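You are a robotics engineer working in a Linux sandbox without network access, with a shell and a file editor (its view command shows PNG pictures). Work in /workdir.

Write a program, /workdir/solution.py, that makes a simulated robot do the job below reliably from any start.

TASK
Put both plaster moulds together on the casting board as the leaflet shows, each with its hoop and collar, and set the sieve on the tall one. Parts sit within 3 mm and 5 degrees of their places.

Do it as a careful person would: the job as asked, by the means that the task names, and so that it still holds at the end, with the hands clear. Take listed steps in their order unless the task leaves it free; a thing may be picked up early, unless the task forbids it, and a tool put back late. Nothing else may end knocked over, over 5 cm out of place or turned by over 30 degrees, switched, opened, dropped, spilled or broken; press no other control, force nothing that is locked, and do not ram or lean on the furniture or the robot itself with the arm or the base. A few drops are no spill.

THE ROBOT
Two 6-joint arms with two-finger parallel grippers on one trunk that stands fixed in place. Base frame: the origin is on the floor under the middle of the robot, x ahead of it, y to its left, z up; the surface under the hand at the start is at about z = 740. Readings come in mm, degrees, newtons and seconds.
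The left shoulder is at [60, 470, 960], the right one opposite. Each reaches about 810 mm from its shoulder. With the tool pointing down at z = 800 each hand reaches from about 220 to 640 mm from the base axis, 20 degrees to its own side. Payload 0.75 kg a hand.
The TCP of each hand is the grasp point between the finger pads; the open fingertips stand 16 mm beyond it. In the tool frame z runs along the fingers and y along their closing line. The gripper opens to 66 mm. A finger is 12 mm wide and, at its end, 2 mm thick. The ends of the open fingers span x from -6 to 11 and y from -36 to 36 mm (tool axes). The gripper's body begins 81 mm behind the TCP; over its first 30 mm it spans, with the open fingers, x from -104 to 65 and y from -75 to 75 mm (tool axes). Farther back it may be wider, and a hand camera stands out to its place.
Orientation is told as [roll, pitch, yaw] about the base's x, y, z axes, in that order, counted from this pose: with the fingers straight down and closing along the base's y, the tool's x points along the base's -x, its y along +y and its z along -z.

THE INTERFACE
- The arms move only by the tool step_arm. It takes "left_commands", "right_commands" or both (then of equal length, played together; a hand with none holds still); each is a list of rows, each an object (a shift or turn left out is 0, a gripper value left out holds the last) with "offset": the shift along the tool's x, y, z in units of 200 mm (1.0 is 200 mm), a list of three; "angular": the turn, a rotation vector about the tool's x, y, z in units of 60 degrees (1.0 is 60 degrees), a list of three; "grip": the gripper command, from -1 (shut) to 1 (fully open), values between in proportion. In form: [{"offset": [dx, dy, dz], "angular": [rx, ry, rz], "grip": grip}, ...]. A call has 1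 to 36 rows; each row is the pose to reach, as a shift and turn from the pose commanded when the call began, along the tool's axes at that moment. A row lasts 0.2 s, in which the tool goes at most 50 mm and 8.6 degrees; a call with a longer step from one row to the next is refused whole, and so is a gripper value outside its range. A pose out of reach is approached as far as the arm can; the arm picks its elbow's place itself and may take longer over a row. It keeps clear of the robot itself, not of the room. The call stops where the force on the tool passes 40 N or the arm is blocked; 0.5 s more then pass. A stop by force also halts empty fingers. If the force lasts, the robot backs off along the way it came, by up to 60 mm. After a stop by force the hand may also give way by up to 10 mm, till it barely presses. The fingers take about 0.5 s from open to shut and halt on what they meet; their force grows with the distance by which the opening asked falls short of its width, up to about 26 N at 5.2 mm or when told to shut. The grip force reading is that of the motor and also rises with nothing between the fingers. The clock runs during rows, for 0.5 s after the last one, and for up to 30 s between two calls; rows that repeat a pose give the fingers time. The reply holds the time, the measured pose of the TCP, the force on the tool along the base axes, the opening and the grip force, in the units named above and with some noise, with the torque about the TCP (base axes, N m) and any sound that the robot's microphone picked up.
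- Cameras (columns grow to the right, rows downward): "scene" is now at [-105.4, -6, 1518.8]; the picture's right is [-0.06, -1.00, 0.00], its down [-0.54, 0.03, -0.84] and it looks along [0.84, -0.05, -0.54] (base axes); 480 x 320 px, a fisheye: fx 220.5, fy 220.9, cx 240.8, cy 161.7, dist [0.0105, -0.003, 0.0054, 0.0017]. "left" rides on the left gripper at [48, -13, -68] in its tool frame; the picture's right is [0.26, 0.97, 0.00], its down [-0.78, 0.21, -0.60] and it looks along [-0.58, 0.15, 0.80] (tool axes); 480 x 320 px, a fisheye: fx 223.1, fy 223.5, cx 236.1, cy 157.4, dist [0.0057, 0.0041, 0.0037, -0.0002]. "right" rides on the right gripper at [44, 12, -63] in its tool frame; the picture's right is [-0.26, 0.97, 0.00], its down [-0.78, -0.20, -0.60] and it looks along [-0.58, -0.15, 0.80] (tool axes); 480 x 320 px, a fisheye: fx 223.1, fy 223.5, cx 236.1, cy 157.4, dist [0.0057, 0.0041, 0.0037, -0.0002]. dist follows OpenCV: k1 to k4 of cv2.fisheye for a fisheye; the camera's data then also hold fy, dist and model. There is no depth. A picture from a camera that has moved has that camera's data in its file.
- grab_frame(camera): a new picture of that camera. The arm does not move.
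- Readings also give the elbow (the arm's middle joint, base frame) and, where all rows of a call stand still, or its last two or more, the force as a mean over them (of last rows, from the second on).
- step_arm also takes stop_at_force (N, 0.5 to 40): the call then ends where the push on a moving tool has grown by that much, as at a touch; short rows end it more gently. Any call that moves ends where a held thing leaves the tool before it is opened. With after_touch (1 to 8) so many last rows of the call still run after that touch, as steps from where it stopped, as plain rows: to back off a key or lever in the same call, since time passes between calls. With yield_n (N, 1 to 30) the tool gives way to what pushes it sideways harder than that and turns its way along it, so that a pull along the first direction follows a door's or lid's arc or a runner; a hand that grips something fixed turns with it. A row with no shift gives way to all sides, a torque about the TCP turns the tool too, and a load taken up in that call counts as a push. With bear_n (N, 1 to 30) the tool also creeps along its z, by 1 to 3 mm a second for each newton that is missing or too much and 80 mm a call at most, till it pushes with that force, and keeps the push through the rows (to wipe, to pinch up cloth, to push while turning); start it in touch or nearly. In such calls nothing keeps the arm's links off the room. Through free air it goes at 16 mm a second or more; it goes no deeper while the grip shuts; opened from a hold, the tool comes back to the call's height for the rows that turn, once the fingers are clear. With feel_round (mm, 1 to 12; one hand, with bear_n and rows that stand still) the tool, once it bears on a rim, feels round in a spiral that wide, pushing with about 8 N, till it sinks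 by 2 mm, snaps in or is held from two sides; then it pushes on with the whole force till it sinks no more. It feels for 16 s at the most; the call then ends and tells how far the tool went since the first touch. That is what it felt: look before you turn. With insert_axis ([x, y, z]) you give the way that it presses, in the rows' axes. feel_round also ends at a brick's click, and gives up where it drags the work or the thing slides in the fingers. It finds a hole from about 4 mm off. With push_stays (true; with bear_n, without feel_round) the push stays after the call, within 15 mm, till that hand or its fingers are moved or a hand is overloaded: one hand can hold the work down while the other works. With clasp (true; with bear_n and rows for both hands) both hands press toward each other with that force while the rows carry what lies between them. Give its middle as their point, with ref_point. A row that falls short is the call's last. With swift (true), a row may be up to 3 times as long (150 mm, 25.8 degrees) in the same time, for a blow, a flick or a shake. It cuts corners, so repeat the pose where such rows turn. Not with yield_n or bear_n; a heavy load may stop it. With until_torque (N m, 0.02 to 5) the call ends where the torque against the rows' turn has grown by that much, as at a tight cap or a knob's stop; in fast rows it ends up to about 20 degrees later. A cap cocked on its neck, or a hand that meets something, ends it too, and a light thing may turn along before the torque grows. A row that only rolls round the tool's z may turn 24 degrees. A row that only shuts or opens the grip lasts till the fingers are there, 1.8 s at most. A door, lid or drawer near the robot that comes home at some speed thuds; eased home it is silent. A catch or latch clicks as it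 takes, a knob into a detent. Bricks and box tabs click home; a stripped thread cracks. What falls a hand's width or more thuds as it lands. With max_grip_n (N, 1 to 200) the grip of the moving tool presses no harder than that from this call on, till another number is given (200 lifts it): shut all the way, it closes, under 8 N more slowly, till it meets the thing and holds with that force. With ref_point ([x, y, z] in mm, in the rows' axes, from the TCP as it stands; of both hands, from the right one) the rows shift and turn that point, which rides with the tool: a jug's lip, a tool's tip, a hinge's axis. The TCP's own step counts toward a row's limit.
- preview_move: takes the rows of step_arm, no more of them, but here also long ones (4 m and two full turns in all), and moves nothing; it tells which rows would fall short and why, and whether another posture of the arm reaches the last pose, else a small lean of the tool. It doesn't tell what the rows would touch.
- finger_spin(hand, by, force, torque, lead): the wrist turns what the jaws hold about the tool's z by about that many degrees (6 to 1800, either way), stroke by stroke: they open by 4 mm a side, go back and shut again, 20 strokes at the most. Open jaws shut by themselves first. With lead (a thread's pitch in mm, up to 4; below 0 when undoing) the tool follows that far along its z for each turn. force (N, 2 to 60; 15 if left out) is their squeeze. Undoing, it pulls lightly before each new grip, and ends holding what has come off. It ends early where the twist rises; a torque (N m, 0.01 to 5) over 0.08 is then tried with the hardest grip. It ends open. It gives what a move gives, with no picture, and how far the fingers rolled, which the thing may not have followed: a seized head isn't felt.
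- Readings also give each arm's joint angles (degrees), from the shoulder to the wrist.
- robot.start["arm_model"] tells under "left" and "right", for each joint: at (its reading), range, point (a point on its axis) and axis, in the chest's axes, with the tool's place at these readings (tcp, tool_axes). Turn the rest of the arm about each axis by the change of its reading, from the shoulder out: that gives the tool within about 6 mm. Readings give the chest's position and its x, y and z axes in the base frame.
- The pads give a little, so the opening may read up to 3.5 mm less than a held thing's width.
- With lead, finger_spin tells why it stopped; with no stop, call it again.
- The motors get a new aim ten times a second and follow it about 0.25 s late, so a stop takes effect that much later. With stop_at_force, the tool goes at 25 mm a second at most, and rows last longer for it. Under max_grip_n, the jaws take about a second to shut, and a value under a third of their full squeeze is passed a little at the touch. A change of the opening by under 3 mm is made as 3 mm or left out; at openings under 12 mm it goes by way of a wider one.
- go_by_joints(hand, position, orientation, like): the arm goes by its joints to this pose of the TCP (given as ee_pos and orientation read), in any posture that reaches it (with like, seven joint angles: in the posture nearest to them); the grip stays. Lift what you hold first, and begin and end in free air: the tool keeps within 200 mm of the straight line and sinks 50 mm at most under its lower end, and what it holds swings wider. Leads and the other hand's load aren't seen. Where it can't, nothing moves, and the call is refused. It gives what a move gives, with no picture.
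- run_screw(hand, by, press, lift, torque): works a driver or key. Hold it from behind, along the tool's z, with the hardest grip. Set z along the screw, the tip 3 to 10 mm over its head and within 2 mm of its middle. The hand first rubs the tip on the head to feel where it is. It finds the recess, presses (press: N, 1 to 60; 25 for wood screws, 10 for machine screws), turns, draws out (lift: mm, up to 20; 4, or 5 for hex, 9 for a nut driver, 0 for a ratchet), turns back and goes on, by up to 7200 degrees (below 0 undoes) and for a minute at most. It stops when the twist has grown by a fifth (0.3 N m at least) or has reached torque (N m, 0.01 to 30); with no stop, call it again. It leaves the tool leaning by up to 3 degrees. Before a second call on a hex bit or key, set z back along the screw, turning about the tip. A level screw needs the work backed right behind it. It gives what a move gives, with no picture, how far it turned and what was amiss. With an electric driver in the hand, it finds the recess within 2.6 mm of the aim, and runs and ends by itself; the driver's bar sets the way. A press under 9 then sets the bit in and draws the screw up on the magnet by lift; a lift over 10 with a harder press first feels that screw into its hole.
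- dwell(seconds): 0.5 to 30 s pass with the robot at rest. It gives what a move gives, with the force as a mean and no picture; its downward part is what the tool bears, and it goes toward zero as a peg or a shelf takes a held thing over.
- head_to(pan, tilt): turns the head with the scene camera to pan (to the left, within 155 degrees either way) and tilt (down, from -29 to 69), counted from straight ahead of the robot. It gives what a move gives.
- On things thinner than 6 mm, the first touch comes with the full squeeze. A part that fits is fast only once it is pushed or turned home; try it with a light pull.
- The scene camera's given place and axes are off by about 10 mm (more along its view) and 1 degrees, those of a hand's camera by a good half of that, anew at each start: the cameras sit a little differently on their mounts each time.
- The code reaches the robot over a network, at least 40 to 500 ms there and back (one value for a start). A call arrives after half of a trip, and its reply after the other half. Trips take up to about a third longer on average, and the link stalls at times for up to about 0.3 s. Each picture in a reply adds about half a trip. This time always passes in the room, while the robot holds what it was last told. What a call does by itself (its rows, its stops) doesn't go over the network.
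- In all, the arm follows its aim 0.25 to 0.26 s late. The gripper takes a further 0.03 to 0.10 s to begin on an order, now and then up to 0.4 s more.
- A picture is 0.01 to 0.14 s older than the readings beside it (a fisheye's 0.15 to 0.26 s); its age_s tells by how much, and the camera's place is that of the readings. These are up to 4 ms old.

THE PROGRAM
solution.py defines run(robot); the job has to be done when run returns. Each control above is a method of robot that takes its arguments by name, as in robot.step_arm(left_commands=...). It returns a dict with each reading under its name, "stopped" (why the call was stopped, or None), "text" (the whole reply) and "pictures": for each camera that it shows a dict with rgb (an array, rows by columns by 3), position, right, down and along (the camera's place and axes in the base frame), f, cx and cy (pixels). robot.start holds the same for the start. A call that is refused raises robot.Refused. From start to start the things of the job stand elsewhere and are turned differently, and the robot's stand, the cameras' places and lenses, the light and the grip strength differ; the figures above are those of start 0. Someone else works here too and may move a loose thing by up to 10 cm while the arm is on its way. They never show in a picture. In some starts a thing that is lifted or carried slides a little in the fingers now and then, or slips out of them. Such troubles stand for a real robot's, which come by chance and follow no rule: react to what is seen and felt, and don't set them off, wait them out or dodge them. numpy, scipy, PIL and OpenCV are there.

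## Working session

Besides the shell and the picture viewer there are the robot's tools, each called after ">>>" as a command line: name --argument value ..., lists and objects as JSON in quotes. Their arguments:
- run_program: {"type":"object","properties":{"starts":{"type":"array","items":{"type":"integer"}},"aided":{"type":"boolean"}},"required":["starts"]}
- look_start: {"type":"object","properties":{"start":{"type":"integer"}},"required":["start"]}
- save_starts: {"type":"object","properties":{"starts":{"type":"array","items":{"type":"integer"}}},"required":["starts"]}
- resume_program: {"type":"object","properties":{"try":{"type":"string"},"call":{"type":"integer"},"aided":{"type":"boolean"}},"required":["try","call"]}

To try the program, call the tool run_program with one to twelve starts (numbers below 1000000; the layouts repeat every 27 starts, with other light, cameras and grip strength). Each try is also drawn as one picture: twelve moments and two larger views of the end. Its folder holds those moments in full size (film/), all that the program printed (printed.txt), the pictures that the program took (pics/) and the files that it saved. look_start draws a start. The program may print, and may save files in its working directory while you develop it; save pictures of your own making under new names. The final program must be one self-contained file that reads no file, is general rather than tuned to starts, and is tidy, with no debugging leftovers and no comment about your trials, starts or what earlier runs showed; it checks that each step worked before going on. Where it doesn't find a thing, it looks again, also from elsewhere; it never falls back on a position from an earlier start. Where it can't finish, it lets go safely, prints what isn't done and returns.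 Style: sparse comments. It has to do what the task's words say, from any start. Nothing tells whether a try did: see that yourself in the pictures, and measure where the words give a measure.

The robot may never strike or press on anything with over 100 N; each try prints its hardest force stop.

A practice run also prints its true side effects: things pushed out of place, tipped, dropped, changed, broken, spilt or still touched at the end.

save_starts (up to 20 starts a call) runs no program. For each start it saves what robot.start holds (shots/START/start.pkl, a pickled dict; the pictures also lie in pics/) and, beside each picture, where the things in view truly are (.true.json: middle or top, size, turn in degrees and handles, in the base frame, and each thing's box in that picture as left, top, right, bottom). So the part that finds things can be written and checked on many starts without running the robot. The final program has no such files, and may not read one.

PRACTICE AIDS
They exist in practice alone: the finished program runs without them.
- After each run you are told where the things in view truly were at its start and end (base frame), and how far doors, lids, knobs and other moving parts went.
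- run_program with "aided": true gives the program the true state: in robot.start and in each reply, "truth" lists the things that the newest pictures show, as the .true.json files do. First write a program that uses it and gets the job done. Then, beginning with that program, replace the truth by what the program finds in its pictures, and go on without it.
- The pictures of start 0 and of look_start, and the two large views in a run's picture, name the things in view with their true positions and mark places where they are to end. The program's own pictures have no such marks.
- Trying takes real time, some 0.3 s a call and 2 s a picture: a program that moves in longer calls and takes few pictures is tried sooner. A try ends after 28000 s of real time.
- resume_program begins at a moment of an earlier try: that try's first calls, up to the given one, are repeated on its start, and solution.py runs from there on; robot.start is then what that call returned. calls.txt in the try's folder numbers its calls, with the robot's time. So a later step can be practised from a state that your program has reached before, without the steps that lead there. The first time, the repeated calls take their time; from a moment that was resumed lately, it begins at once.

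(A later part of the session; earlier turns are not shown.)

```bash
cd /workdir/dev; cat g_plan.py h_moves.py t21.py
```

```text
from f_find import *
import functools
import itertools


# ------------------------------------------------------------------ grasps

def block(*sides):
    ticks = [np.linspace(a, b, int((b - a) / 17) + 2) for a, b in sides]
    X = np.stack(np.meshgrid(*ticks), -1).reshape(-1, 3)
    return X[((X == X.min(0)) | (X == X.max(0))).any(1)]


PALM = np.vstack([block((-40, 26), (-76, 76), (-125, -72)), block((-104, -40), (-45, 45), (-125, -81)),
                  block((24, 68), (-30, 30), (-125, -48)), block((-35, 35), (-35, 35), (-235, -125))])
PAD = np.array([(x, np.interp(-z, -FINGER[:, 0], FINGER[:, 3]), z) for z in np.arange(16, -45, -2.0)
                for x in np.linspace(*(np.interp(-z, -FINGER[:, 0], FINGER[:, k]) for k in (1, 2)), 7)])

# Radius and height of the point between the pads, lowest height of the fingertips, greatest width of the jaws,
# and bearings about the part's axis.
ROUND = range(0, 360, 15)
HOLDS = dict(vfoot=(0, 24, 17.2, 46, [a + b for a in ROUND[::6] for b in (-18, -9, 0, 9, 18)]),
             efoot=(0, 24, 17.5, 30, [a + b for a in (90, 270) for b in range(-45, 46, 15)]),
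             quarter=(29, 86, 77, 36, range(-21, 22, 7)), half=(25.5, 48, 39, 20, range(-60, 61, 15)),
             rhoop=(61, 8, 2.5, 13, (0, 180)), bhoop=(49, 8, 2.5, 13, (0, 180)),
             vcollar=(29, 18, 9, 31, ROUND), ecollar=(0, 15, 8, 61, ROUND), sieve=(0, 24, 15, 61, ROUND))


@functools.cache
def hand_points(width):
    heights = (16, 11, 6, 0, -7, -15, -25, -35, -45, -55, -70)
    return np.vstack([*(finger_ring(z, width, sign) for z in heights for sign in (-1, 1)), PALM])


class Grasp:
    """The tool's pose in a part's axes, the jaws' width on the part, and the length of the way back out."""

    def __init__(self, shape, T, width, cost):
        self.pose, self.width, self.cost = T, width, cost
        self.openings = sorted({min(round(width + more), 66) for more in (6, 9, 12, 16)})
        tips = apply(T, hand_points(66)[:32])[:, 2].min()
        self.back = np.clip((shape.high[2] + 6 - tips) / max(-T[2, 2], .1), 20, 45)


def close_jaws(shape, T):
    """The jaws' width on the shape, and the tool's pose once it is centred on it."""
    reach, stops = np.arange(0, 34, .5, np.float32), []
    for sign in (-1, 1):
        X = apply(T, PAD * [1, sign, 1]) + sign * reach[:, None, None] * T[:3, 1]
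        gaps = shape.distance(X).min(1)
        free = np.flatnonzero(gaps > 0)
        stops.append(reach[free[0]] - gaps[free[0]] if len(free) else 99)
    return sum(stops), T @ shift(0, (stops[1] - stops[0]) / 2, 0)


@functools.cache
def grasps(kind):
    shape, (radius, height, floor, widest, bearings), found = SHAPES[kind], HOLDS[kind], []
    sector, lug = shape.span < 3, 'hoop' in kind
    for flip, lean, bearing in itertools.product((0, 180) if radius else (0,), range(-50, 51, 5), bearings if sector else (0,)):
        R = turn('z', flip + 90 * (not lug)) @ DOWN @ turn('y', lean)
        tip = apply(R, [(FINGER[0, 1], 0, 16), (FINGER[0, 2], 0, 16)])
        offset = (floor - height + np.ptp(tip[:, 2]) / 2) / R[2, 2] * R[:3, 2] - tip.mean(0)
        options = [(*close_jaws(shape, turn('z', bearing) @ shift(radius, aside, height) @ shift(*offset) @ R), abs(aside))
                   for aside in (range(-6, 7, 2) if radius and not lug else (0,))]
        width, T, _ = min(options, key=lambda option: option[0] + .25 * option[2])
        if width < widest:
            cost = (lean / 28) ** 2 + .6 * (bearing / max(bearings)) ** 2
            found += [Grasp(shape, turn('z', more) @ T, width, cost) for more in ((0,) if sector else bearings)]
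    return found


# ---------------------------------------------------------------- planning

LIMITS = np.array([(-140, 140), (-60, 78), (14, 150), (-150, 150), (15, 122), (-168, 168)]).T
CLUTTER_TOP = TABLE + 290


def strain(q):
    """A cost that grows toward the joints' limits and is infinite beyond them."""
    margins = np.minimum(q - LIMITS[0], LIMITS[1] - q)
    return (np.exp(-margins / 8) * [2, 2, 7, 2, 3, 2]).sum() if (margins > 0).all() else np.inf


def straight(world, side, *poses, pitch=8):
    """Joint angles along straight lines between the poses, or None."""
    path = [world.joints_for(side, poses[0])]
    for A, B in zip(poses, poses[1:]):
        x = untwist(inv(A) @ B)
        n = int(max(np.linalg.norm(x[:3]) / pitch, np.linalg.norm(x[3:]) / 4)) + 1
        path += [world.joints_for(side, A @ twist(x * k / n)) for k in range(1, n + 1)]
    path = np.array(path)
    return path if (path > LIMITS[0]).all() and (path < LIMITS[1]).all() and abs(np.diff(path, axis=0)).max() < 30 else None


def clearance(world, poses, cloud, obstacles):
    """For each of the tool's poses, how near its cloud of points comes to the table, the clutter or an obstacle."""
    poses = np.array(poses, np.float32)
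    X = cloud.astype(np.float32) @ poses[:, :3, :3].transpose(0, 2, 1) + poses[:, None, :3, 3]
    i, j = (np.clip((X[..., k] - CORNER[k]) / CELL + .5, 0, CELLS[k] - 1).astype(int) for k in (0, 1))
    gaps = np.minimum(X[..., 2] - TABLE, np.maximum(world.clutter[i, j] - 8, X[..., 2] - CLUTTER_TOP))
    for shoulder in SHOULDER.values():
        gaps = np.minimum(gaps, np.maximum(np.hypot(X[..., 0] - shoulder[0], X[..., 1] - shoulder[1]) - 125, X[..., 2] - 1020))
    for shape, W in obstacles:
        corners = apply(W, shape.points)
        near = ((X > corners.min(0) - 30) & (X < corners.max(0) + 30)).all(-1)
        gaps[near] = np.minimum(gaps[near], shape.distance(apply(inv(W), X[near])))
    return np.minimum(gaps.min(1), 30)


def others(world, thing=None):
    return [(t.shape, t.pose) for t in world.standing() if t is not thing]


def load_points(thing, T, width):
    """The hand's points with those of the thing that it holds at T."""
    points = thing.shape.points
    return np.vstack([hand_points(round(width)), apply(T, points[::1 + len(points) // 300]), apply(T, thing.shape.solid[:80])])


def stance(world, side, thing, W, grasp):
    """Cost of coming in to this grasp on the thing at W, or going out of it, and the best opening for that."""
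    T = W @ grasp.pose
    ways = [T @ shift(0, 0, -s) for s in np.linspace(0, grasp.back, 5)]
    if straight(world, side, T, ways[-1], pitch=50) is None:
        return np.inf, None
    obstacles = [(thing.shape, W), *others(world, thing)]
    if clearance(world, ways[::4], PALM, obstacles).min() < 5:
        return np.inf, None
    room = {opening: clearance(world, ways, hand_points(opening)[:-len(PALM)], obstacles).min() for opening in grasp.openings}
    opening = max(room, key=lambda opening: room[opening] + .03 * opening)
    return (5 * np.exp(-room[opening] / 1.5) if room[opening] > .8 else np.inf), opening


def exits(world, side, T, cloud, obstacles, level, margin):
    """The best way from T to where the cloud is above the level and clear by the margin: aside if need be, then up."""
    lowest, best = apply(T, cloud)[:, 2].min() - TABLE, (np.inf, None)
    for distance in (0, 35, 80):
        for bearing in np.radians(np.arange(0, 360, 30)) if distance else (0,):
            aside = distance * np.array([np.cos(bearing), np.sin(bearing), .3])
            rise = max(level - lowest - aside[2], 0)
            steps = np.r_[np.arange(0, min(distance + rise, 24), 6), np.arange(24, distance + rise, 12), distance + rise]
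            poses = [shift(*aside * min(s / max(distance, 1), 1) + [0, 0, max(s - distance, 0)]) @ T for s in steps]
            if strain(world.joints_for(side, poses[-1])) == np.inf:
                continue
            gaps = clearance(world, poses, cloud, obstacles)
            if gaps[-1] >= margin and (gaps >= np.minimum(gaps[0] - .6 + .2 * steps, margin * .8)).all():
                legs = [straight(world, side, A, B, pitch=15) for A, B in ((T, shift(*aside) @ T), (shift(*aside) @ T, poses[-1]))]
                cost = np.exp(-gaps / 6).sum()
                if all(leg is not None for leg in legs) and cost < best[0]:
                    best = cost, [leg for leg, length in zip(legs, (distance, rise)) if length > 1]
        if best[1] is not None:
            break
    return best[1]


def crossing(world, side, corners, cloud, obstacles, margin):
    """Whether the joints can go evenly from corner to corner."""
    for a, b in zip(corners, corners[1:]):
        n = int((abs(b - a) * [1, 1, 1, .5, .5, .25]).max() / 1.3) + 2
        if clearance(world, [world.tool(side, q) for q in np.linspace(a, b, n)], cloud, obstacles).min() < margin:
            return False
    return True


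def route(world, side, start, end, cloud, obstacles, lowest=20):
    """Legs (paths of joint angles) from one pose of the tool to another, no higher than they have to be, or None."""
    if max(strain(world.joints_for(side, T)) for T in (start, end)) == np.inf:
        return None
    for margin in (14, 7, 2):
        out, into = None, None
        for level in range(lowest, 240, 30):
            out, into = (new if new is not None else old for old, new in
                         zip((out, into), (exits(world, side, T, cloud, obstacles, level, margin) for T in (start, end))))
            if out is not None and into is not None:
                a = out[-1][-1] if out else world.joints_for(side, start)
                b = into[-1][-1] if into else world.joints_for(side, end)
                for lift in (0, 6, 14) if level < 200 else (0, 6, 14, 25):
                    middle = (a + b) / 2 - [0, lift, 0, 0, 0, 0]
                    if crossing(world, side, (a, middle, b), cloud, obstacles, margin):
                        return [*out, np.array([a, middle, b]), *(leg[::-1] for leg in into[::-1])]
    return None
from g_plan import *
import heapq

LIFT = 16


def reach_cost(world, side, T, rise):
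    return max(strain(world.joints_for(side, shift(0, 0, z) @ T)) for z in (0, rise))


class Move:
    """One arm's taking a thing from one pose to another with one grasp."""

    def __init__(self, side, thing, grasp, start, goal, cost):
        self.side, self.thing, self.grasp, self.start, self.goal, self.cost = side, thing, grasp, start, goal, cost


def plan_move(world, thing, start, lift, goals, entry, banned=()):
    """The cheapest move from start, out of which the thing rises by lift, to one of the goals, which it enters from above."""
    queue, order = [], itertools.count()
    stance_at = functools.cache(lambda side, k, grasp: stance(world, side, thing, [*goals, start][k], grasp))
    for side, grasp in itertools.product(SIDES, grasps(thing.kind)):
        taking = np.inf if (side, grasp) in banned else reach_cost(world, side, start @ grasp.pose, lift)
        for k, goal in enumerate(goals if taking < np.inf else ()):
            cost = grasp.cost + taking + reach_cost(world, side, goal @ grasp.pose, entry)
            if cost < np.inf:
                a, b = (world.joints_for(side, W @ grasp.pose) for W in (start, goal))
                heapq.heappush(queue, (cost + abs(a - b)[3:].sum() / 200, next(order), False, side, grasp, k))
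    tries = 0
    while queue and tries < 12:
        cost, _, checked, side, grasp, k = heapq.heappop(queue)
        if not checked:
            cost += stance_at(side, -1, grasp)[0]
            if cost < np.inf and stance_at(side, k, grasp)[0] < np.inf:
                heapq.heappush(queue, (cost + stance_at(side, k, grasp)[0], next(order), True, side, grasp, k))
            continue
        tries += 1
        cloud = load_points(thing, inv(grasp.pose), grasp.width)
        if route(world, side, shift(0, 0, lift) @ start @ grasp.pose, shift(0, 0, entry) @ goals[k] @ grasp.pose, cloud, others(world, thing)):
            return Move(side, thing, grasp, start, goals[k], cost)
    return None


def best_grasps(world, thing, poses, rise, count):
    options = [(grasp.cost + reach_cost(world, side, W @ grasp.pose, rise), side, grasp, W)
               for side, grasp, W in itertools.product(SIDES, grasps(thing.kind), poses)]
    options = sorted((option for option in options if option[0] < np.inf), key=lambda option: option[0])
    checked = ((cost + stance(world, side, thing, W, grasp)[0], side, grasp) for cost, side, grasp, W in options)
    return list(itertools.islice((option for option in checked if option[0] < np.inf), count))


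def free_spots(world, thing):
    """Upright poses for the thing on bare table, among where things have stood."""
    radius = np.linalg.norm((thing.shape.points - thing.shape.middle)[:, :2], axis=1).max()
    spots = GROUND[::9, ::9][world.clutter[::9, ::9] > radius + 70]
    spots = spots[[cv2.pointPolygonTest(world.field, tuple(p[:2]), True) > radius for p in spots]]
    for shape, W in others(world, thing):
        spots = spots[shape.distance(apply(inv(W), spots + [0, 0, 10])) > radius + 25]
    return [shift(*p) @ rest for p in spots for rest in rest_poses(thing.kind, 30)]


def plan_detour(world, thing, lift, goals, entry, banned=()):
    """A move to a spot on the table from which a second move, by either arm, gets the thing to a goal."""
    ends = best_grasps(world, thing, [thing.pose], lift, 24), best_grasps(world, thing, goals[:4], entry, 12)
    spots = free_spots(world, thing)
    costs = [sum(min((cost + strain(world.joints_for(side, W @ grasp.pose)) for cost, side, grasp in end), default=np.inf)
                 for end in ends) + np.linalg.norm(W[:3, 3] - goals[0][:3, 3]) / 300 for W in spots]
    for k in np.argsort(costs)[:6]:
        first = costs[k] < np.inf and plan_move(world, thing, thing.pose, lift, [spots[k]], LIFT, banned)
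        second = first and plan_move(world, thing, spots[k], LIFT, goals, entry)
        if second:
            first.cost += second.cost
            return first
    return None


# ----------------------------------------------------------- the assembly

class Place:
    """Where one part goes: on the axis of its supports, so high above the table and so turned on the board."""

    def __init__(self, label, kind, supports, height, yaw, entry, aside=0):
        self.label, self.kind, self.supports, self.height = label, kind, supports, height
        self.yaw, self.entry, self.aside = yaw, entry, aside
        self.thing = None

    def goals(self, world):
        under = [place.thing for place in self.supports] or [world.board]
        x, y, _ = np.mean([apply(t.pose, [0, self.aside, TABLE + self.height - t.pose[2, 3]]) for t in under], 0)
        yaw = yaw_of(world.board.pose)
        if under[0].kind.endswith('foot'):
            yaw += wrap(yaw_of(under[0].pose) - yaw, 90)
        return [planar(x, y, TABLE + self.height, yaw + self.yaw + more) for more in range(0, 360, max(YAW_PERIOD[self.kind], 15))]


def leaflet():
    """The places, step by step."""
    vase = Place('vase foot', 'vfoot', [], 15, 0, 15, aside=70)
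    egg = Place('egg cup foot', 'efoot', [], 15, 90, 15, aside=-80)
    halves = [Place('egg cup half', 'half', [egg], 30.3, yaw, 14) for yaw in (0, 180)]
    quarters = [Place('vase quarter', 'quarter', [vase], 30.2, yaw, 14) for yaw in (0, 270, 180, 90)]
    hoops = [Place('blue hoop', 'bhoop', halves, 60.1, 90, 37), Place('red hoop', 'rhoop', quarters, 88.2, 90, 49)]
    collars = [Place('egg cup collar', 'ecollar', halves, 84.2, 0, 13), Place('vase collar', 'vcollar', quarters, 123.9, 0, 13)]
    return [[vase, egg], halves + quarters, hoops, collars, [Place('sieve', 'sieve', collars[1:], 147.8, 0, 13)]]
from off import *
from h_moves import *
from multiprocessing import Pool
def world_of(n):
    s=pickle.load(open(f'../shots/{n}/start.pkl','rb')); TT={}
    for c in ('scene','left','right'):
        for t in json.load(open(f'../shots/{n}/pics/000_{c}.true.json'))['things']:
            if t['name'] in KIND: TT[tuple(t['centre'])]=t
    truth=[(KIND[t['name']],true_pose(t)) for t in TT.values()]
    w=World(['board']+[k for k,_ in truth]); v=View('scene',s['pictures']['scene']); b=w.board
    W=w.search([v],b,[planar(500,0,TABLE,0)],lattice((130,4),(160,4),(0,1)))
    b.put(planar(round((W[0,3]-25)/50)*50+25,round(W[1,3]/50)*50,TABLE,0),STANDING)
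    for t,(k,T) in zip(w.things[1:],truth): t.put(T,STANDING)
    bx,by=b.pose[:2,3]; X,Y=GROUND[...,0]-bx,GROUND[...,1]-by
    w.clutter=ndimage.distance_transform_edt(~((X>205)&(abs(Y)<215)|(Y>690)|(Y<-660)))*CELL
    w.field=cv2.convexHull(np.vstack([apply(t.pose,t.shape.points)[:,:2] for t in w.standing()]).astype(np.float32))
    return w
def desc(w,m):
    T=m.goal@m.grasp.pose; return f'{m.side[0]}{np.degrees(np.arccos(-T[2,2])):.0f}/{m.cost:.1f}'
def job(n):
    w=world_of(n); t0=time.time(); s=f'{n:2d} {w.board.pose[:2,3]} {len(w.things)-1} '; used=set()
    for step in leaflet():
        for p in step:
            if any(not u.thing for u in p.supports): s+=' SKIP'; continue
            cand=[t for t in w.things if t.kind==p.kind and t not in used]; G=p.goals(w)
            if not cand: s+=' none'; continue
            M=[m for m in (plan_move(w,t,t.pose,LIFT,G,p.entry) for t in cand) if m]; m=min(M,key=lambda m:m.cost,default=None); s+=' '+p.kind[:2]+':'
            if not m or m.cost>9:
                D=[d for d in (plan_detour(w,t,LIFT,G,p.entry) for t in cand[:1]) if d]
                if D and (not m or D[0].cost+2<m.cost):
                    d=D[0]; s+=f'[{m.cost if m else 99:.0f} via {d.side[0]}{d.goal[:2,3].round()}]'; d.thing.put(d.goal,STANDING); m=plan_move(w,d.thing,d.goal,LIFT,G,p.entry)
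            if not m: s+='FAIL'; m=Move('x',cand[0],None,None,G[0],0)
            else: s+=desc(w,m)
            m.thing.put(m.goal,STANDING); p.thing=m.thing; used.add(m.thing)
    return s+f' {time.time()-t0:.0f}s'
if __name__=='__main__':
    for s in Pool(2).imap(job,[int(a) for a in sys.argv[1:]]): print(s,flush=True)
```

```bash
cd /workdir/dev; cat f_find.py off.py off2.py t17.py; cat par3.json
```

```text
from e_world import *
from scipy import ndimage


# ---------------------------------------------------------- finding things

CELL = 4.0
CORNER = np.array([200.0, -760, TABLE])
CELLS = (180, 380)
GROUND = CORNER + CELL * np.stack([*np.indices(CELLS), np.zeros(CELLS)], -1)
YAW_PERIOD = dict(board=360, vfoot=90, efoot=180, quarter=360, half=360, rhoop=180, bhoop=180, vcollar=1, ecollar=1, sieve=1)


def unlike_wood(world, view):
    """For each pixel, 0 where it has the table's tint and 1 where it clearly has another."""
    light = np.log(cv2.GaussianBlur(view.rgb, (0, 0), .8) + 4)
    warmth = light @ np.float32([1, -1.35, .35])
    spots = lattice((180, 10), (450, 10), (0, 1)) + [480, 0, TABLE]
    spots = spots[world.board.shape.distance(apply(inv(world.board.pose), spots)) > 10]
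    at = view.pixels(view.project(apply(inv(world.camera(view)), spots)))
    warmth -= np.median(warmth[at][view.clear[at]])
    return cv2.dilate(np.clip(np.maximum((warmth - .1) / .2, (-warmth - .05) / .06), 0, 1), np.ones((3, 3), np.uint8))


def hull(world, views, points, hidden_by=()):
    """For each point, the share of the views that show no wood there."""
    total, count = np.zeros((2, *points.shape[:-1]), np.float32)
    for view in views:
        back, clear = inv(world.camera(view)), view.clear.astype(np.uint8)
        for thing in hidden_by:
            cv2.fillConvexPoly(clear, cv2.convexHull(view.project(apply(back @ thing.pose, thing.shape.points)).astype(np.int32)), 0)
        at = view.pixels(view.project(apply(back, points).astype(np.float32)))
        total += unlike_wood(world, view)[at] * clear[at]
        count += clear[at]
    return total / (count + .1)


def occupancy(world, views):
    """The hull in layers 8 mm apart."""
    filled = np.zeros((*CELLS, 15), np.float32)
    low = (hull(world, views, GROUND + [0, 0, 12]) > .6) & (GROUND[..., 0] < 840)
    near = ndimage.binary_dilation(low & (ndimage.distance_transform_edt(low) < 22), iterations=4)
    filled[near] = hull(world, views, GROUND[near][:, None] + np.outer(4 + 8 * np.arange(15), [0, 0, 1]))
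    return np.clip(filled * 2.5 - 1.5, 0, 1)


def proposals(filled, shape, rests, count):
    """The poses at which the shape best fills the hull."""
    hollow = max(shape.distance(shape.middle[None])[0], 0) / CELL + 3
    seeds = np.argwhere(ndimage.distance_transform_edt(filled[..., 1] < .5) < hollow)
    scores = np.zeros((len(rests), *CELLS), np.float32)
    for score, rest in zip(scores, rests):
        for points, weight in ((shape.solid, 1), (shape.shell, -.8)):
            X = apply(rest, points[:90])
            X = np.round((X[X[:, 2] > 0] - [0, 0, 4]) / [CELL, CELL, 8]).astype(int)
            i, j = (np.clip(seeds[:, k, None] + X[:, k], 0, CELLS[k] - 1) for k in (0, 1))
            score[tuple(seeds.T)] += weight * filled[i, j, np.minimum(X[:, 2], 14)].mean(1)
    best = scores.max(0)
    peaks = map(tuple, np.argwhere((best == ndimage.maximum_filter(best, 15)) & (best > .25)))
    return [(best[cell], shift(*GROUND[cell]) @ rests[scores[:, cell[0], cell[1]].argmax()])
            for cell in sorted(peaks, key=lambda cell: -best[cell])[:count]]


def rest_poses(kind, pitch):
    middle = SHAPES[kind].middle
    return [turn('z', yaw) @ shift(-middle[0], -middle[1], 0) for yaw in range(0, YAW_PERIOD[kind], pitch)]


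def best_views(world, views, thing, W, count=4):
    return sorted(views, key=lambda view: -world.match(view, thing, 2, W).seen)[:count]


def verify(world, views, thing, W):
    """Fits a proposal to the edges; gives the pose and how well they agree."""
    views, middle = best_views(world, views, thing, W), apply(W, thing.shape.middle)
    turned = [shift(*middle) @ turn('z', yaw) @ shift(*-middle) @ W for yaw in range(0, YAW_PERIOD[thing.kind], 8)]
    W = world.search(views[:3], thing, turned, lattice((8, 2), (8, 2), (0, 1)))
    return world.refine(views, thing, W, STANDING, (4, 3, 3, 2, 2))


def overlap(a, A, b, B):
    """How deep shape a at A reaches into shape b at B."""
    return -b.distance(apply(inv(B) @ A, a.solid[:600])).min()


def in_sight(world, view, reach=480):
    eye = world.camera(view)[:3, 3]
    return [t for t in world.standing() if view.name == 'scene' or np.linalg.norm(t.pose[:3, 3] - eye) < reach]


def find(world, views):
    """Looks in the views for all things whose place isn't known, the surest first."""
    for needed in (.72, .6, .55):
        missing = [t for t in world.things if not t.known]
        if not missing:
            return
        filled, candidates = occupancy(world, views), []
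        for other in world.standing():
            if other is not world.board:
                filled[other.shape.distance(apply(inv(other.pose), GROUND + [0, 0, 12])) < 3] = 0
        for kind, thing in {t.kind: t for t in missing}.items():
            for score, W in proposals(filled, thing.shape, rest_poses(kind, 15), sum(t.kind == kind for t in missing) + 2):
                W, agreed = verify(world, views, thing, W)
                candidates.append((agreed + .3 * score, kind, W))
        for merit, kind, W in sorted(candidates, key=lambda c: -c[0]):
            thing = next((t for t in missing if t.kind == kind and not t.known), None)
            if thing and merit > needed and all(overlap(thing.shape, W, t.shape, t.pose) < 4 for t in world.standing()):
                thing.put(W, STANDING); thing.merit = merit
        world.adjust({view: in_sight(world, view) for view in views})


def clutter_distance(world, views):
    """For each cell, the distance to ground that is neither bare table nor under a known thing."""
    foreign = hull(world, views, GROUND, world.standing()) > .7
    foreign[:15] = False
    return ndimage.distance_transform_edt(~ndimage.binary_opening(foreign, iterations=2, border_value=1)) * CELL
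import pickle,sys,glob
from e_world import *
from vis0 import tile
np.set_printoptions(suppress=True,linewidth=220,precision=2)
def load(run):
    D=pickle.load(open(f'/workdir/runs/{run}/log.pkl','rb')); s=D['start']
    M={h:inv(read_pose(s,h))@camera_pose(s['pictures'][h]) for h in SIDES}; views=[]
    for i,l in enumerate(D['log']):
        h=l['cam']
        if run.startswith('005') and 30<=i<50: continue
        v=View(h,l['reply']['pictures'][h],M.get(h),l['last'][h+'_grip_width'] if h in SIDES else None); v.tag=l['tag']; v.id=f'{run}.{i}'; views.append(v)
    TT={tuple(t['centre']):t for t in s['truth'] if t['name'] in KIND}
    return views,[(KIND[t['name']],true_pose(t)) for t in TT.values()]
def draw(w,v,s=2,crop=(0,0,480,320),things=None,extra=()):
    im=cv2.resize(v.rgb.astype(np.uint8),None,fx=s,fy=s,interpolation=cv2.INTER_CUBIC)
    cs,_=cv2.findContours(cv2.resize(v.clear.astype(np.uint8),None,fx=s,fy=s),cv2.RETR_LIST,cv2.CHAIN_APPROX_NONE); cv2.drawContours(im,cs,-1,(0,120,255),1)
    for t,W in [(t,None) for t in things or w.things if t.known and t.holder in (None,v.name)]+list(extra):
        m=w.match(v,t,2,W); uv=m.spots-m.offsets[:,None]*m.normals
        for u in (uv+.5)*s-.5: cv2.circle(im,(int(round(u[0]*8)),int(round(u[1]*8))),7,(0,255,0) if W is None else (255,0,255),-1,cv2.LINE_AA,3)
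    im=im[crop[1]*s:crop[3]*s,crop[0]*s:crop[2]*s]
    im=np.ascontiguousarray(im if v.name=='scene' else im[::-1,::-1]); cv2.putText(im,getattr(v,'id',''),(3,14),0,.5,(255,255,0)); return im
def calibrate(w,views):
    board=w.things[0]; scene=views[0]
    W=w.search([scene],board,[planar(500,0,TABLE,a) for a in range(-12,13,4)],lattice((130,4),(160,4),(0,1)))
    W,q=w.refine([scene],board,W,(10,10,10,1,1,5),(3,2,2)); log=[q]
    board.put(planar(W[0,3],W[1,3],TABLE,yaw_of(W)),(25,25,.01,.01,.01,3)); seem={(scene,board):W}; S={scene:[board]}
    for f,h in zip(w.things[1:3],SIDES):
        f.put(np.eye(4),(.2,.1,.2,.02,.02,.02),h); V=[v for v in views if v.name==h][:5]; v=V[0]
        T=w.hand(v); W=w.search([v],f,[T],lattice((16,1.5),(16,1.5),(42,3))@w.camera(v)[:3,:3].T)
        W,q=w.refine([v],f,W,(5,5,5,1,1,1)); log.append(q)
        w.adjust({v:[f]},FINE,{(v,f):W}); w.commit()
        for v in V:
            w.mask(v); B=board.pose
            W=w.search([v],board,[B@turn('z',a) for a in range(-12,13,3)],lattice((66,3),(66,3),(0,1)))
            W,q=w.refine([v],board,W,(20,20,20,4,4,4),(8,7,6,5,4,3,3,2)); log.append(q); seem[v,board]=W; S[v]=[board]
    w.adjust(S,(2,3,2,2),seem)
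    for v in views: w.mask(v)
    print('q',np.array(log),'board',untwist(board.pose)[[0,1,5]],np.array([(lambda m:m.agreed/m.seen)(w.match(v,board,2)) for v in S]))
    return S
RUNS=['008_start0']+[f'009_start{i}' for i in (109,110,112,113,116,118,127,128)]
if __name__=='__main__':
    ims=[]
    for run in RUNS:
        views,truth=load(run); w=World(['board','fingers','fingers']+[k for k,_ in truth]); t=time.time(); calibrate(w,views)
        for h in SIDES: print('  ',w.state[w.slots[h]])
        ims+=[draw(w,views[i],1) for i in (1,9)]
    print(time.time()-t); tile(ims[:16],4,'../tmp/a.png')
from off import *
import c_par, e_world
def sight(w,views,maxd=450):
    return {v:[t for t in w.things if t.known and (t.holder==v.name and v.width>64 and v.id.split('.')[1] in ('1','9') or not t.holder and (v.name=='scene' or np.linalg.norm(t.pose[:3,3]-w.camera(v)[:3,3])<maxd))] for v in views}
def setup(runs):
    views,truth=load(runs[0]); views=views[:17]; w=World(['board','fingers','fingers']+[k for k,_ in truth]); calibrate(w,views)
    for t,(k,T) in zip(w.things[3:],truth): t.put(T,(.4,.4,.02,.02,.02,.01 if k in('vcollar','ecollar','sieve') else .4))
    seem={}
    for v in views:
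        for t in sight(w,[v])[v]:
            if t.holder: continue
            W=w.search([v],t,[t.pose],lattice((21,1.5),(21,1.5),(0,1)) if v.name!='scene' else lattice((36,3),(36,3),(0,1))); W,q=w.refine([v],t,W,(4,4,4,1,1,1),(3,2,2))
            if q>.5: seem[v,t]=W
    S={v:[t for t in w.things if (v,t) in seem] for v in views}
    w.adjust(S,(2,3,2),seem); w.adjust(sight(w,views),(4,3,2))
    for r in runs[1:]:
        views+=[v for v in load(r)[0] if v.name!='scene']
    for v in views: w.mask(v)
    w.adjust(sight(w,views),(3,2))
    for v in views: v.oriented=None
    return w,views
def shape_step(scenes,free,reach):
    names=[(k,n) for k in free for n in free[k]]; Sd={}; NS=len(names)
    for k,n in names:
        for e in (.02,-.02,.004,-.004):
            s=BUILD[k]({**PAR[k],n:PAR[k][n]+e}); o=SHAPES[k]
            if (len(s.sharp),len(s.rounded),len(s.walls))==(len(o.sharp),len(o.rounded),len(o.walls)): Sd[k,n]=(s,e); break
    HS=np.eye(NS)/.7**2; gS=np.zeros(NS); back=[]; stats={}
    for w,views in scenes:
        n=len(w.state); N=n+NS; H=np.zeros((N,N)); g=np.zeros(N); P=np.linalg.inv(w.cov); H[:n,:n]=P; g[:n]=P@(w.state-w.mean); pl=[]
        for v,ts in sight(w,views).items():
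            A=np.zeros((N+6,N+6)); b=np.zeros(N+6); C=w.camera(v); sl=w.camera_slopes(v)
            for t in ts:
                m=w.match(v,t,reach)
                if m.seen<8: continue
                W=w.place(t,v); r,rows=m.misfit(C,W); cam=-rows@sl
                if t.holder: cam[:,:6]=cam[:,12:]=0
                pv=w.hand(v) if t.holder else t.anchor; eye=(inv(W)@C)[:3,3]
                sh=[i for i,a in enumerate(names) if a[0]==t.kind and a in Sd and v.name!='scene']
                Js=[((Sd[names[i]][0].edges(eye)[0][m.index]-m.points)@W[:3,:3].T*rows[:,:3]).sum(1)/Sd[names[i]][1] for i in sh]
                J=np.c_[cam,rows@adjoint(pv@shift(*w.state[t.slot[:3]])),np.array(Js).reshape(-1,len(r)).T,cam[:,:6]]
                ix=np.r_[w.slots[v.name],t.slot,n+np.array(sh,int),N+np.arange(6)]
                A[np.ix_(ix,ix)]+=J.T@(J*m.weights[:,None]); b[ix]+=J.T@(m.weights*r)
                if v.name!='scene': stats.setdefault(t.kind,[]).append(m.agreed/m.seen)
            K=np.linalg.inv(A[N:,N:]+np.eye(6)/PLAY**2); pull=b[N:]+v.play/PLAY**2
            H+=A[:N,:N]-A[:N,N:]@K@A[N:,:N]; g+=b[:N]-A[:N,N:]@K@pull; pl.append((v,K@pull,K@A[N:,:N]))
        K=np.linalg.inv(H[:n,:n]); HS+=H[n:,n:]-H[n:,:n]@K@H[:n,n:]; gS+=g[n:]-H[n:,:n]@K@g[:n]; back.append((w,K@g[:n],K@H[:n,n:],pl))
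    Cov=np.linalg.inv(HS); x=-Cov@gS
    for (k,n),d in zip(names,x): PAR[k][n]+=float(d)
    for k in free: SHAPES[k]=BUILD[k](PAR[k])
    for w,a,B,pl in back:
        st=-a-B@x; w.state+=st
        for v,o,c in pl: v.play=v.play-o-c@np.r_[st,x]
        for t in w.things: t.shape=SHAPES[t.kind]
    print(reach,{k:round(float(np.median(s)),2) for k,s in stats.items()})
    return {a:s for a,s in zip(names,np.sqrt(np.diag(Cov)))}
def report(scenes,SD):
    for k in PAR: print(k,' '.join(f'{n}={PAR[k][n]:.2f}'+(f'({SD[k,n]:.2f})' if SD[k,n]>.15 else '') for n in PAR[k] if (k,n) in SD))
    for w,views in scenes:
        print(views[0].id,untwist(w.things[0].pose)[[0,1,5]])
        for h in SIDES: print('  ',w.state[w.slots[h]],np.std([v.play for v in views if v.name==h],0).mean().round(3))
if __name__=='__main__':
    scenes=[setup(['008_start0','005_start0','007_start0'])]+[setup([r]) for r in RUNS[1:]]
    free={k:[n for n in PAR[k] if not (k=='vcollar' and n=='H') and n!='f'] for k in PAR}
    for r in (6,5,4,3,3,2,2,2,2): SD=shape_step(scenes,free,r)
    report(scenes,SD); json.dump(PAR,open('par3.json','w')); pickle.dump(scenes,open('../tmp/scenes.pkl','wb'))
from off2 import *
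from f_find import *
from multiprocessing import Pool
def job(r):
    views,truth=load(r); views=views[:17]; w=World(['board','fingers','fingers']+[k for k,_ in truth]); calibrate(w,views); out=[r]
    t0=time.time(); find(w,views); s=f'{r} {time.time()-t0:.0f}s'
    for t in w.things[3:]:
        if not t.known: s+=f' {t.kind}:MISSING'; continue
        d,kk,T=min(((np.linalg.norm(apply(t.pose,t.shape.middle)[:2]-apply(T,SHAPES[a].middle)[:2]),a,T) for a,T in truth),key=lambda x:x[0])
        s+=f' {t.kind[:2]}:{t.merit:.2f}/'+(f'{wrap(yaw_of(t.pose)-yaw_of(T),YAW_PERIOD[kk]):.0f}' if kk==t.kind and d<12 else 'WRONG')
    D=clutter_distance(w,views); im=np.clip(D*2+60*(D>0),0,255).astype(np.uint8)[...,None].repeat(3,2)
    for t in w.standing(): im[t.shape.distance(apply(inv(t.pose),GROUND+[0,0,12]))<0]=(255,0,0)
    return s,cv2.resize(np.ascontiguousarray(im[::-1,::-1]),None,fx=1.5,fy=1.5)
if __name__=='__main__':
    R=Pool(2).map(job,['010_start127','010_start112','010_start113','010_start101','008_start0']+[f'009_start{i}' for i in (109,110,116,118,128)])
    for s,_ in R: print(s)
    tile([i for _,i in R],3,'../tmp/a.png')
{"board": {"a": 79.7, "b": 154.7, "H": 15, "f": 0.0, "w": 4.25, "z0": 16.3, "z1": 24, "g": 2, "yv": 70, "ye": -80, "v": 63.9, "lv": 41.2, "ex": 47.9, "ey": 56.9, "lx": 30, "ly": 36.3}, "vfoot": {"a": 59.1, "b": 59.1, "H": 31.8, "zs": 23.2, "zf": 15.2, "rb": 21.85, "cb": 2.85, "hb": 3.2, "rr": 50.3, "cr": 2.2, "hr": 3.2, "rw": 2.1, "z0": 0.45}, "efoot": {"a": 52.1, "b": 43.1, "H": 31.8, "zs": 23.3, "zf": 15.4, "rb": 13.85, "cb": 2.8, "hb": 3.3, "rr": 37.15, "cr": 2.2, "hr": 3.1, "rw": 1.4, "z0": 0.5}, "quarter": {"rb": 22.3, "R": 49, "z0": 6.4, "zs": 58, "r": 44.4, "zc": 93.6, "rt": 41.55, "H": 100, "rc": 25.6, "cc": 2.1, "hc": 3.1, "zb": 93, "rn":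 17.6, "rm": 14, "zn": 85.7, "rm2": 16.9, "r0": 21.5, "r1": 28.3, "r2": 32.6, "r3": 34.6, "r4": 33.1, "r5": 29.85, "zk": 16.1}, "half": {"rb": 14.5, "R": 36.1, "z0": 6.7, "zs": 29.7, "r": 32.5, "zc": 53, "rt": 29.7, "H": 59.8, "rc": 21.6, "cc": 2.1, "hc": 3, "zb": 53, "rn": 21.5, "r0": 19.1, "r1": 18.2, "r2": 15.3, "r3": 10.7, "rk": 9.8, "zk": 22.6}, "rhoop": {"ri": 45, "ro": 48.3, "H": 15.7, "w": 5.6, "L": 68.8, "z0": 0.3, "z1": 14.8, "f": 0}, "bhoop": {"ri": 33, "ro": 36.4, "H": 15.7, "w": 5.7, "L": 56.8, "z0": 0.3, "z1": 14.8, "f": 0}, "vcollar": {"ri": 15.9, "rs": 25, "zs": 6.4, "R": 40.55, "H": 30, "hR": 2.2, "cR": 0.9, "rc": 25.35, "cc": 0.0, "hc": 4, "zb": 23.1, "rj": 17.64}, "ecollar": {"ri": 17.15, "rs": 21.2, "zs": 5.9, "R": 28.6, "H": 23.7, "hR": 2, "cR": 1, "rc": 20.5, "cc": 1.5, "hc": 3, "zb": 16.7, "rj": 18.9}, "sieve": {"rs": 23, "zs": 6.1, "R": 29.2, "H": 33.8, "ri": 25.7, "zb": 8.6, "rm": 20.4, "zm": 7}, "fingers": {"x0": -1.4, "y0": 32.65, "x1": 8.7, "y1": 32.8, "z": 14.7, "x2": -16.8, "y2": 36.7, "x3": 15.8, "y3": 47.7}}
```

```bash
cd /workdir/dev; cat base0.py arm0.py ex5.py ex6.py kin0.py; ls ../runs ../shots/0 ../shots/0/pics
```

```text
import pickle, time
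import numpy as np
from scipy.spatial.transform import Rotation as Rot

R0 = np.diag([-1.0, 1.0, -1.0])
def ori2R(o):
    return Rot.from_euler('xyz', o, degrees=True).as_matrix() @ R0
def R2ori(R):
    return Rot.from_matrix(R @ R0).as_euler('xyz', degrees=True)

class Rig:
    def __init__(s, robot):
        s.r = robot; s.last = robot.start; s.log = []
        s.cmd = {h: (np.array(s.last[h+'_ee_pos'], float), ori2R(s.last[h+'_orientation'])) for h in ('left', 'right')}
    def pose(s, h):
        return np.array(s.last[h+'_ee_pos'], float), ori2R(s.last[h+'_orientation'])
    def move(s, h, p, R, grip=None, step=40, astep=8, hold=0, **kw):
        p = np.array(p, float)
        while True:
            p0, Rc = s.cmd[h]
            d = Rc.T @ (p - p0); w = Rot.from_matrix(Rc.T @ R).as_rotvec(degrees=True)
            n = int(max(1, np.ceil(np.linalg.norm(d)/step), np.ceil(np.linalg.norm(w)/astep)))
            m = min(n, 36 - hold)
            rows = [dict(offset=list(d*(i+1)/n/200), angular=list(w*(i+1)/n/60)) for i in range(m)]
            rows += [dict(rows[-1]) for _ in range(hold)]
            if grip is not None:
                for r in rows: r['grip'] = grip
            s.last = s.r.step_arm(**{h+'_commands': rows}, **kw)
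            s.cmd[h] = (p0 + Rc @ d*m/n, Rc @ Rot.from_rotvec(w*m/n, degrees=True).as_matrix())
            if s.last['stopped']:
                print('STOP', s.last['text'])
                s.cmd[h] = s.pose(h)
                return s.last
            if m == n: break
        return s.last
    def snap(s, cam, tag=''):
        r = s.r.grab_frame(camera=cam)
        s.log.append(dict(tag=tag, cam=cam, reply={k: v for k, v in r.items()}, last={k: v for k, v in s.last.items() if k != 'pictures'}, cmd=dict(s.cmd)))
        return r
    def save(s, name='log.pkl'):
        pickle.dump(dict(start=s.r.start, log=s.log), open(name, 'wb'))

def Rz(a): return Rot.from_euler('z', a, degrees=True).as_matrix()
def Ry(a): return Rot.from_euler('y', a, degrees=True).as_matrix()
def Rx(a): return Rot.from_euler('x', a, degrees=True).as_matrix()
SH = {'left': np.array([60., 470, 960]), 'right': np.array([60., -470, 960])}
def ik(h, p, R):
    w = p - R[:, 2]*199.7 - SH[h]
    d = np.linalg.norm(w); L1, L2 = 305.8, 300.
    if d > L1+L2-4: return None
    az = np.degrees(np.arctan2(w[1], w[0]))
    el = np.degrees(np.arctan2(w[2], np.hypot(w[0], w[1])))
    q2 = 90 - el - np.degrees(np.arccos((L1*L1+d*d-L2*L2)/(2*L1*d)))
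    q3 = 180 - np.degrees(np.arccos((L1*L1+L2*L2-d*d)/(2*L1*L2)))
    M = (Rz(az) @ Ry(q2+q3)).T @ R
    a, b, c = Rot.from_matrix(M).as_euler('ZYZ', degrees=True)
    return np.array([az, q2, q3, a, b, c])
def ok(h, p, R):
    q = ik(h, p, R)
    return q is not None and -90 < q[1] < 79 and q[4] < 122 and q[4] > 12 and abs(q[3]) < 150 and abs(q[5]) < 165

def toolR(az, tilt, spin=0):
    # tool leaning outward along azimuth az by tilt, turned about its own axis
    return Rz(az) @ Ry(-tilt) @ Rz(spin) @ R0
LIM = np.array([[-170, 170], [-88, 80], [5, 160], [-150, 150], [10, 122], [-170, 170]])
def reachable(h, T):
    q = ikT(h, T)
    return (q > LIM[:, 0]).all() and (q < LIM[:, 1]).all() and np.linalg.norm(fk(h, q)[:3, 3] - T[:3, 3]) < .01
class Arm:
    def __init__(s, robot, h, log):
        s.r, s.h, s.last, s.log = robot, h, robot.start, log
        s.sync(s.read() + [0, -3, 0, 0, 0, 0])
    def pose(s): return pose(ori2R(s.last[s.h+'_orientation']), s.last[s.h+'_ee_pos'])
    def read(s): return ikT(s.h, s.pose())
    def sync(s, q):
        T = fk(s.h, q); s.last = s.r.go_by_joints(hand=s.h, position=T[:3, 3].tolist(), orientation=R2ori(T[:3, :3]).tolist()); s.q = np.array(q, float)
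    def play(s, qs, grip=None, step=40, **kw):
        path = []; a = s.q
        for b in qs:
            n = 1
            while True:
                Ts = [fk(s.h, a+(b-a)*i/n) for i in range(n+1)]
                d = np.array([untwist(inv(A) @ B) for A, B in zip(Ts, Ts[1:])])
                k = max(np.linalg.norm(d[:, :3], axis=1).max()/step, np.linalg.norm(d[:, 3:], axis=1).max()/8, abs(b-a).max()/n/10)
                if k <= 1: break
                n = int(np.ceil(n*k))
            path += [a+(b-a)*(i+1)/n for i in range(n)]; a = b
        while path:
            T0 = inv(fk(s.h, s.q)); rows = []
            for q in path[:36]:
                d = untwist(T0 @ fk(s.h, q))
                if np.linalg.norm(d[3:]) > 165: break
                rows.append(dict(offset=list(d[:3]/200), angular=list(d[3:]/60)))
                if grip is not None: rows[-1]['grip'] = grip/33-1
            s.last = s.r.step_arm(**{s.h+'_commands': rows}, **kw)
            s.q = path[len(rows)-1]; path = path[len(rows):]
            if s.last['stopped'] or 'out of reach' in s.last['text']: raise RuntimeError(s.last['text'])
    def line(s, T, **kw):
        A = fk(s.h, s.q); d = untwist(inv(A) @ T); n = int(np.linalg.norm(d[:3])/25)+1
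        s.play([ikT(s.h, A @ twist(d*(i+1)/n)) for i in range(n)]+[ikT(s.h, T)], **kw)
    def goto(s, T, z=930):
        A = fk(s.h, s.q)
        up = lambda T: pose(p=(0, 0, max(0, z-T[2, 3]))) @ T
        if A[2, 3] < z: s.line(up(A))
        s.play([ikT(s.h, up(T))]); s.line(T)
    def snap(s, tag):
        r = s.r.grab_frame(camera=s.h)
        s.log.append(dict(tag=tag, cam=s.h, reply=r, last=s.last, q=s.q))
def head(hd, az, tilt):
    return Rz(az) @ Ry(-tilt) @ Rz(hd-az) @ R0
SURVEY=[(440,90,975,0,0),(440,190,960,-90,12),(500,70,960,-160,22),(310,100,1000,10,-5),(540,170,965,15,15),(330,400,985,10,-10),(530,420,970,0,0),(480,560,975,-80,0)]
def run(robot):
    log=[]; A={h:Arm(robot,h,log) for h in ('left','right')}
    park={h:np.array([sg*20,-15,115,0,80,0.]) for h,sg in (('left',1),('right',-1))}
    for h in A: A[h].play([park[h]])
    robot.head_to(pan=0,tilt=50); last=robot.dwell(seconds=.5)
    log.append(dict(tag='scene',cam='scene',reply=robot.grab_frame(camera='scene'),last=last))
    for h,sg in (('left',1),('right',-1)):
        a=A[h]
        for x,y,z,hd,tilt in SURVEY:
            az=np.degrees(np.arctan2(sg*(y-470),x-60)); T=pose(head(sg*hd,az,tilt),[x,sg*y,z])
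            assert reachable(h,T),(x,y,ikT(h,T))
            a.play([ikT(h,T)]); a.snap('survey')
        a.play([park[h]])
    if abs(robot.start['left_ee_pos'][0]-385.7)<.5:
        L,R=A['left'],A['right']
        L.play([ikT('left',pose(head(0,-52,0),[390,40,935]))])
        R.play([ikT('right',pose(head(56,56,34),[290,-110,915]))])
        for w in (66,20):
            for hd in ((-128,-98,-68,-38,-8,22,52,112,-188) if w==66 else (-128,-38,52)):
                L.play([ikT('left',pose(head(hd,-52,0),[390,40,935]))],grip=w); R.last=robot.dwell(seconds=.5); R.snap('grip')
            L.last=R.last; L.snap('grip')
        for w in (45,20,0):
            R.play([R.q,R.q],grip=w); R.last=robot.dwell(seconds=.5); R.snap('own')
    pickle.dump(dict(start=robot.start,log=log),open('log.pkl','wb'))
def head(hd, az, tilt):
    return Rz(az) @ Ry(-tilt) @ Rz(hd-az) @ R0
SURVEY=[(440,90,975,0,0),(440,190,960,-90,12),(500,70,960,-160,22),(310,100,1000,10,-5),(540,170,965,15,15),(330,400,985,10,-10),(530,420,970,0,0),(480,560,975,-80,0)]
def run(robot):
    log=[]; A={h:Arm(robot,h,log) for h in ('left','right')}
    park={h:np.array([sg*20,-15,115,0,80,0.]) for h,sg in (('left',1),('right',-1))}
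    for h in A: A[h].play([park[h]])
    robot.head_to(pan=0,tilt=50); last=robot.dwell(seconds=.5)
    log.append(dict(tag='scene',cam='scene',reply=robot.grab_frame(camera='scene'),last=last))
    for h,sg in (('left',1),('right',-1)):
        a=A[h]
        for x,y,z,hd,tilt in SURVEY:
            az=np.degrees(np.arctan2(sg*(y-470),x-60)); T=pose(head(sg*hd,az,tilt),[x,sg*y,z])
            assert reachable(h,T),(x,y,ikT(h,T))
            a.play([ikT(h,T)]); a.last=robot.dwell(seconds=1.0); a.snap('survey')
        a.play([park[h]])
    pickle.dump(dict(start=robot.start,log=log),open('log.pkl','wb'))
from vis0 import *
from base0 import SH, Rz, Ry, ori2R
L1, L2, L3 = 305.8, 300., 199.7
def chain(h, q):
    """frames of the joints; q=[az,q2,q3,a,b,c] deg"""
    T = pose(Rz(q[0]), SH[h]); F = [T]
    T = T @ pose(Ry(q[1])); F.append(T)
    T = T @ pose(Ry(q[2]), (0, 0, L1)); F.append(T)
    T = T @ pose(Rz(q[3]), (0, 0, L2)); F.append(T)
    T = T @ pose(Ry(q[4])); F.append(T)
    T = T @ pose(Rz(q[5])); F.append(T)
    return F, T @ pose(p=(0, 0, L3))
def fk(h, q): return chain(h, q)[1]
def ikT(h, T):
    R = T[:3, :3]; w = T[:3, 3] - R[:, 2]*L3 - SH[h]; d = min(np.linalg.norm(w), L1+L2-.01)
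    az = np.degrees(np.arctan2(w[1], w[0])); el = np.degrees(np.arctan2(w[2], np.hypot(w[0], w[1])))
    q2 = 90 - el - np.degrees(np.arccos((L1*L1+d*d-L2*L2)/(2*L1*d)))
    q3 = 180 - np.degrees(np.arccos((L1*L1+L2*L2-d*d)/(2*L1*L2)))
    return np.r_[az, q2, q3, Rot.from_matrix((Rz(az) @ Ry(q2+q3)).T @ R).as_euler('ZYZ', degrees=True)]
def torques(h, q, com=(10, 0, -110), mh=.8):
    F, T = chain(h, q); ax = [F[i][:3, 2 if i in (0, 3, 5) else 1] for i in range(6)]
    M = [(apply(F[1], np.array([0, 0, 150.])), 1.0, 2), (apply(F[2], np.array([0, 0, 170.])), 1.0, 3), (apply(F[4], np.array([0, 0, 20.])), .4, 5), (apply(T, np.array(com, float)), mh, 6)]
    return np.array([sum(np.cross(p-F[i][:3, 3], [0, 0, -9.81e-3*m]) @ ax[i] for p, m, n in M if i < n) for i in range(6)])
../runs:
002_start1
004_start0
005_start0
006_start0
006_start1
007_start0
007_start10
007_start3
008_start0
009_start109
009_start110
009_start112
009_start113
009_start116
009_start118
009_start127
009_start128
010_start101
010_start112
010_start113
010_start127

../shots/0:
pics
start.pkl

../shots/0/pics:
000_left.json
000_left.png
000_left.true.json
000_right.json
000_right.png
000_right.true.json
000_scene.json
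000_scene.png
000_scene.true.json
```

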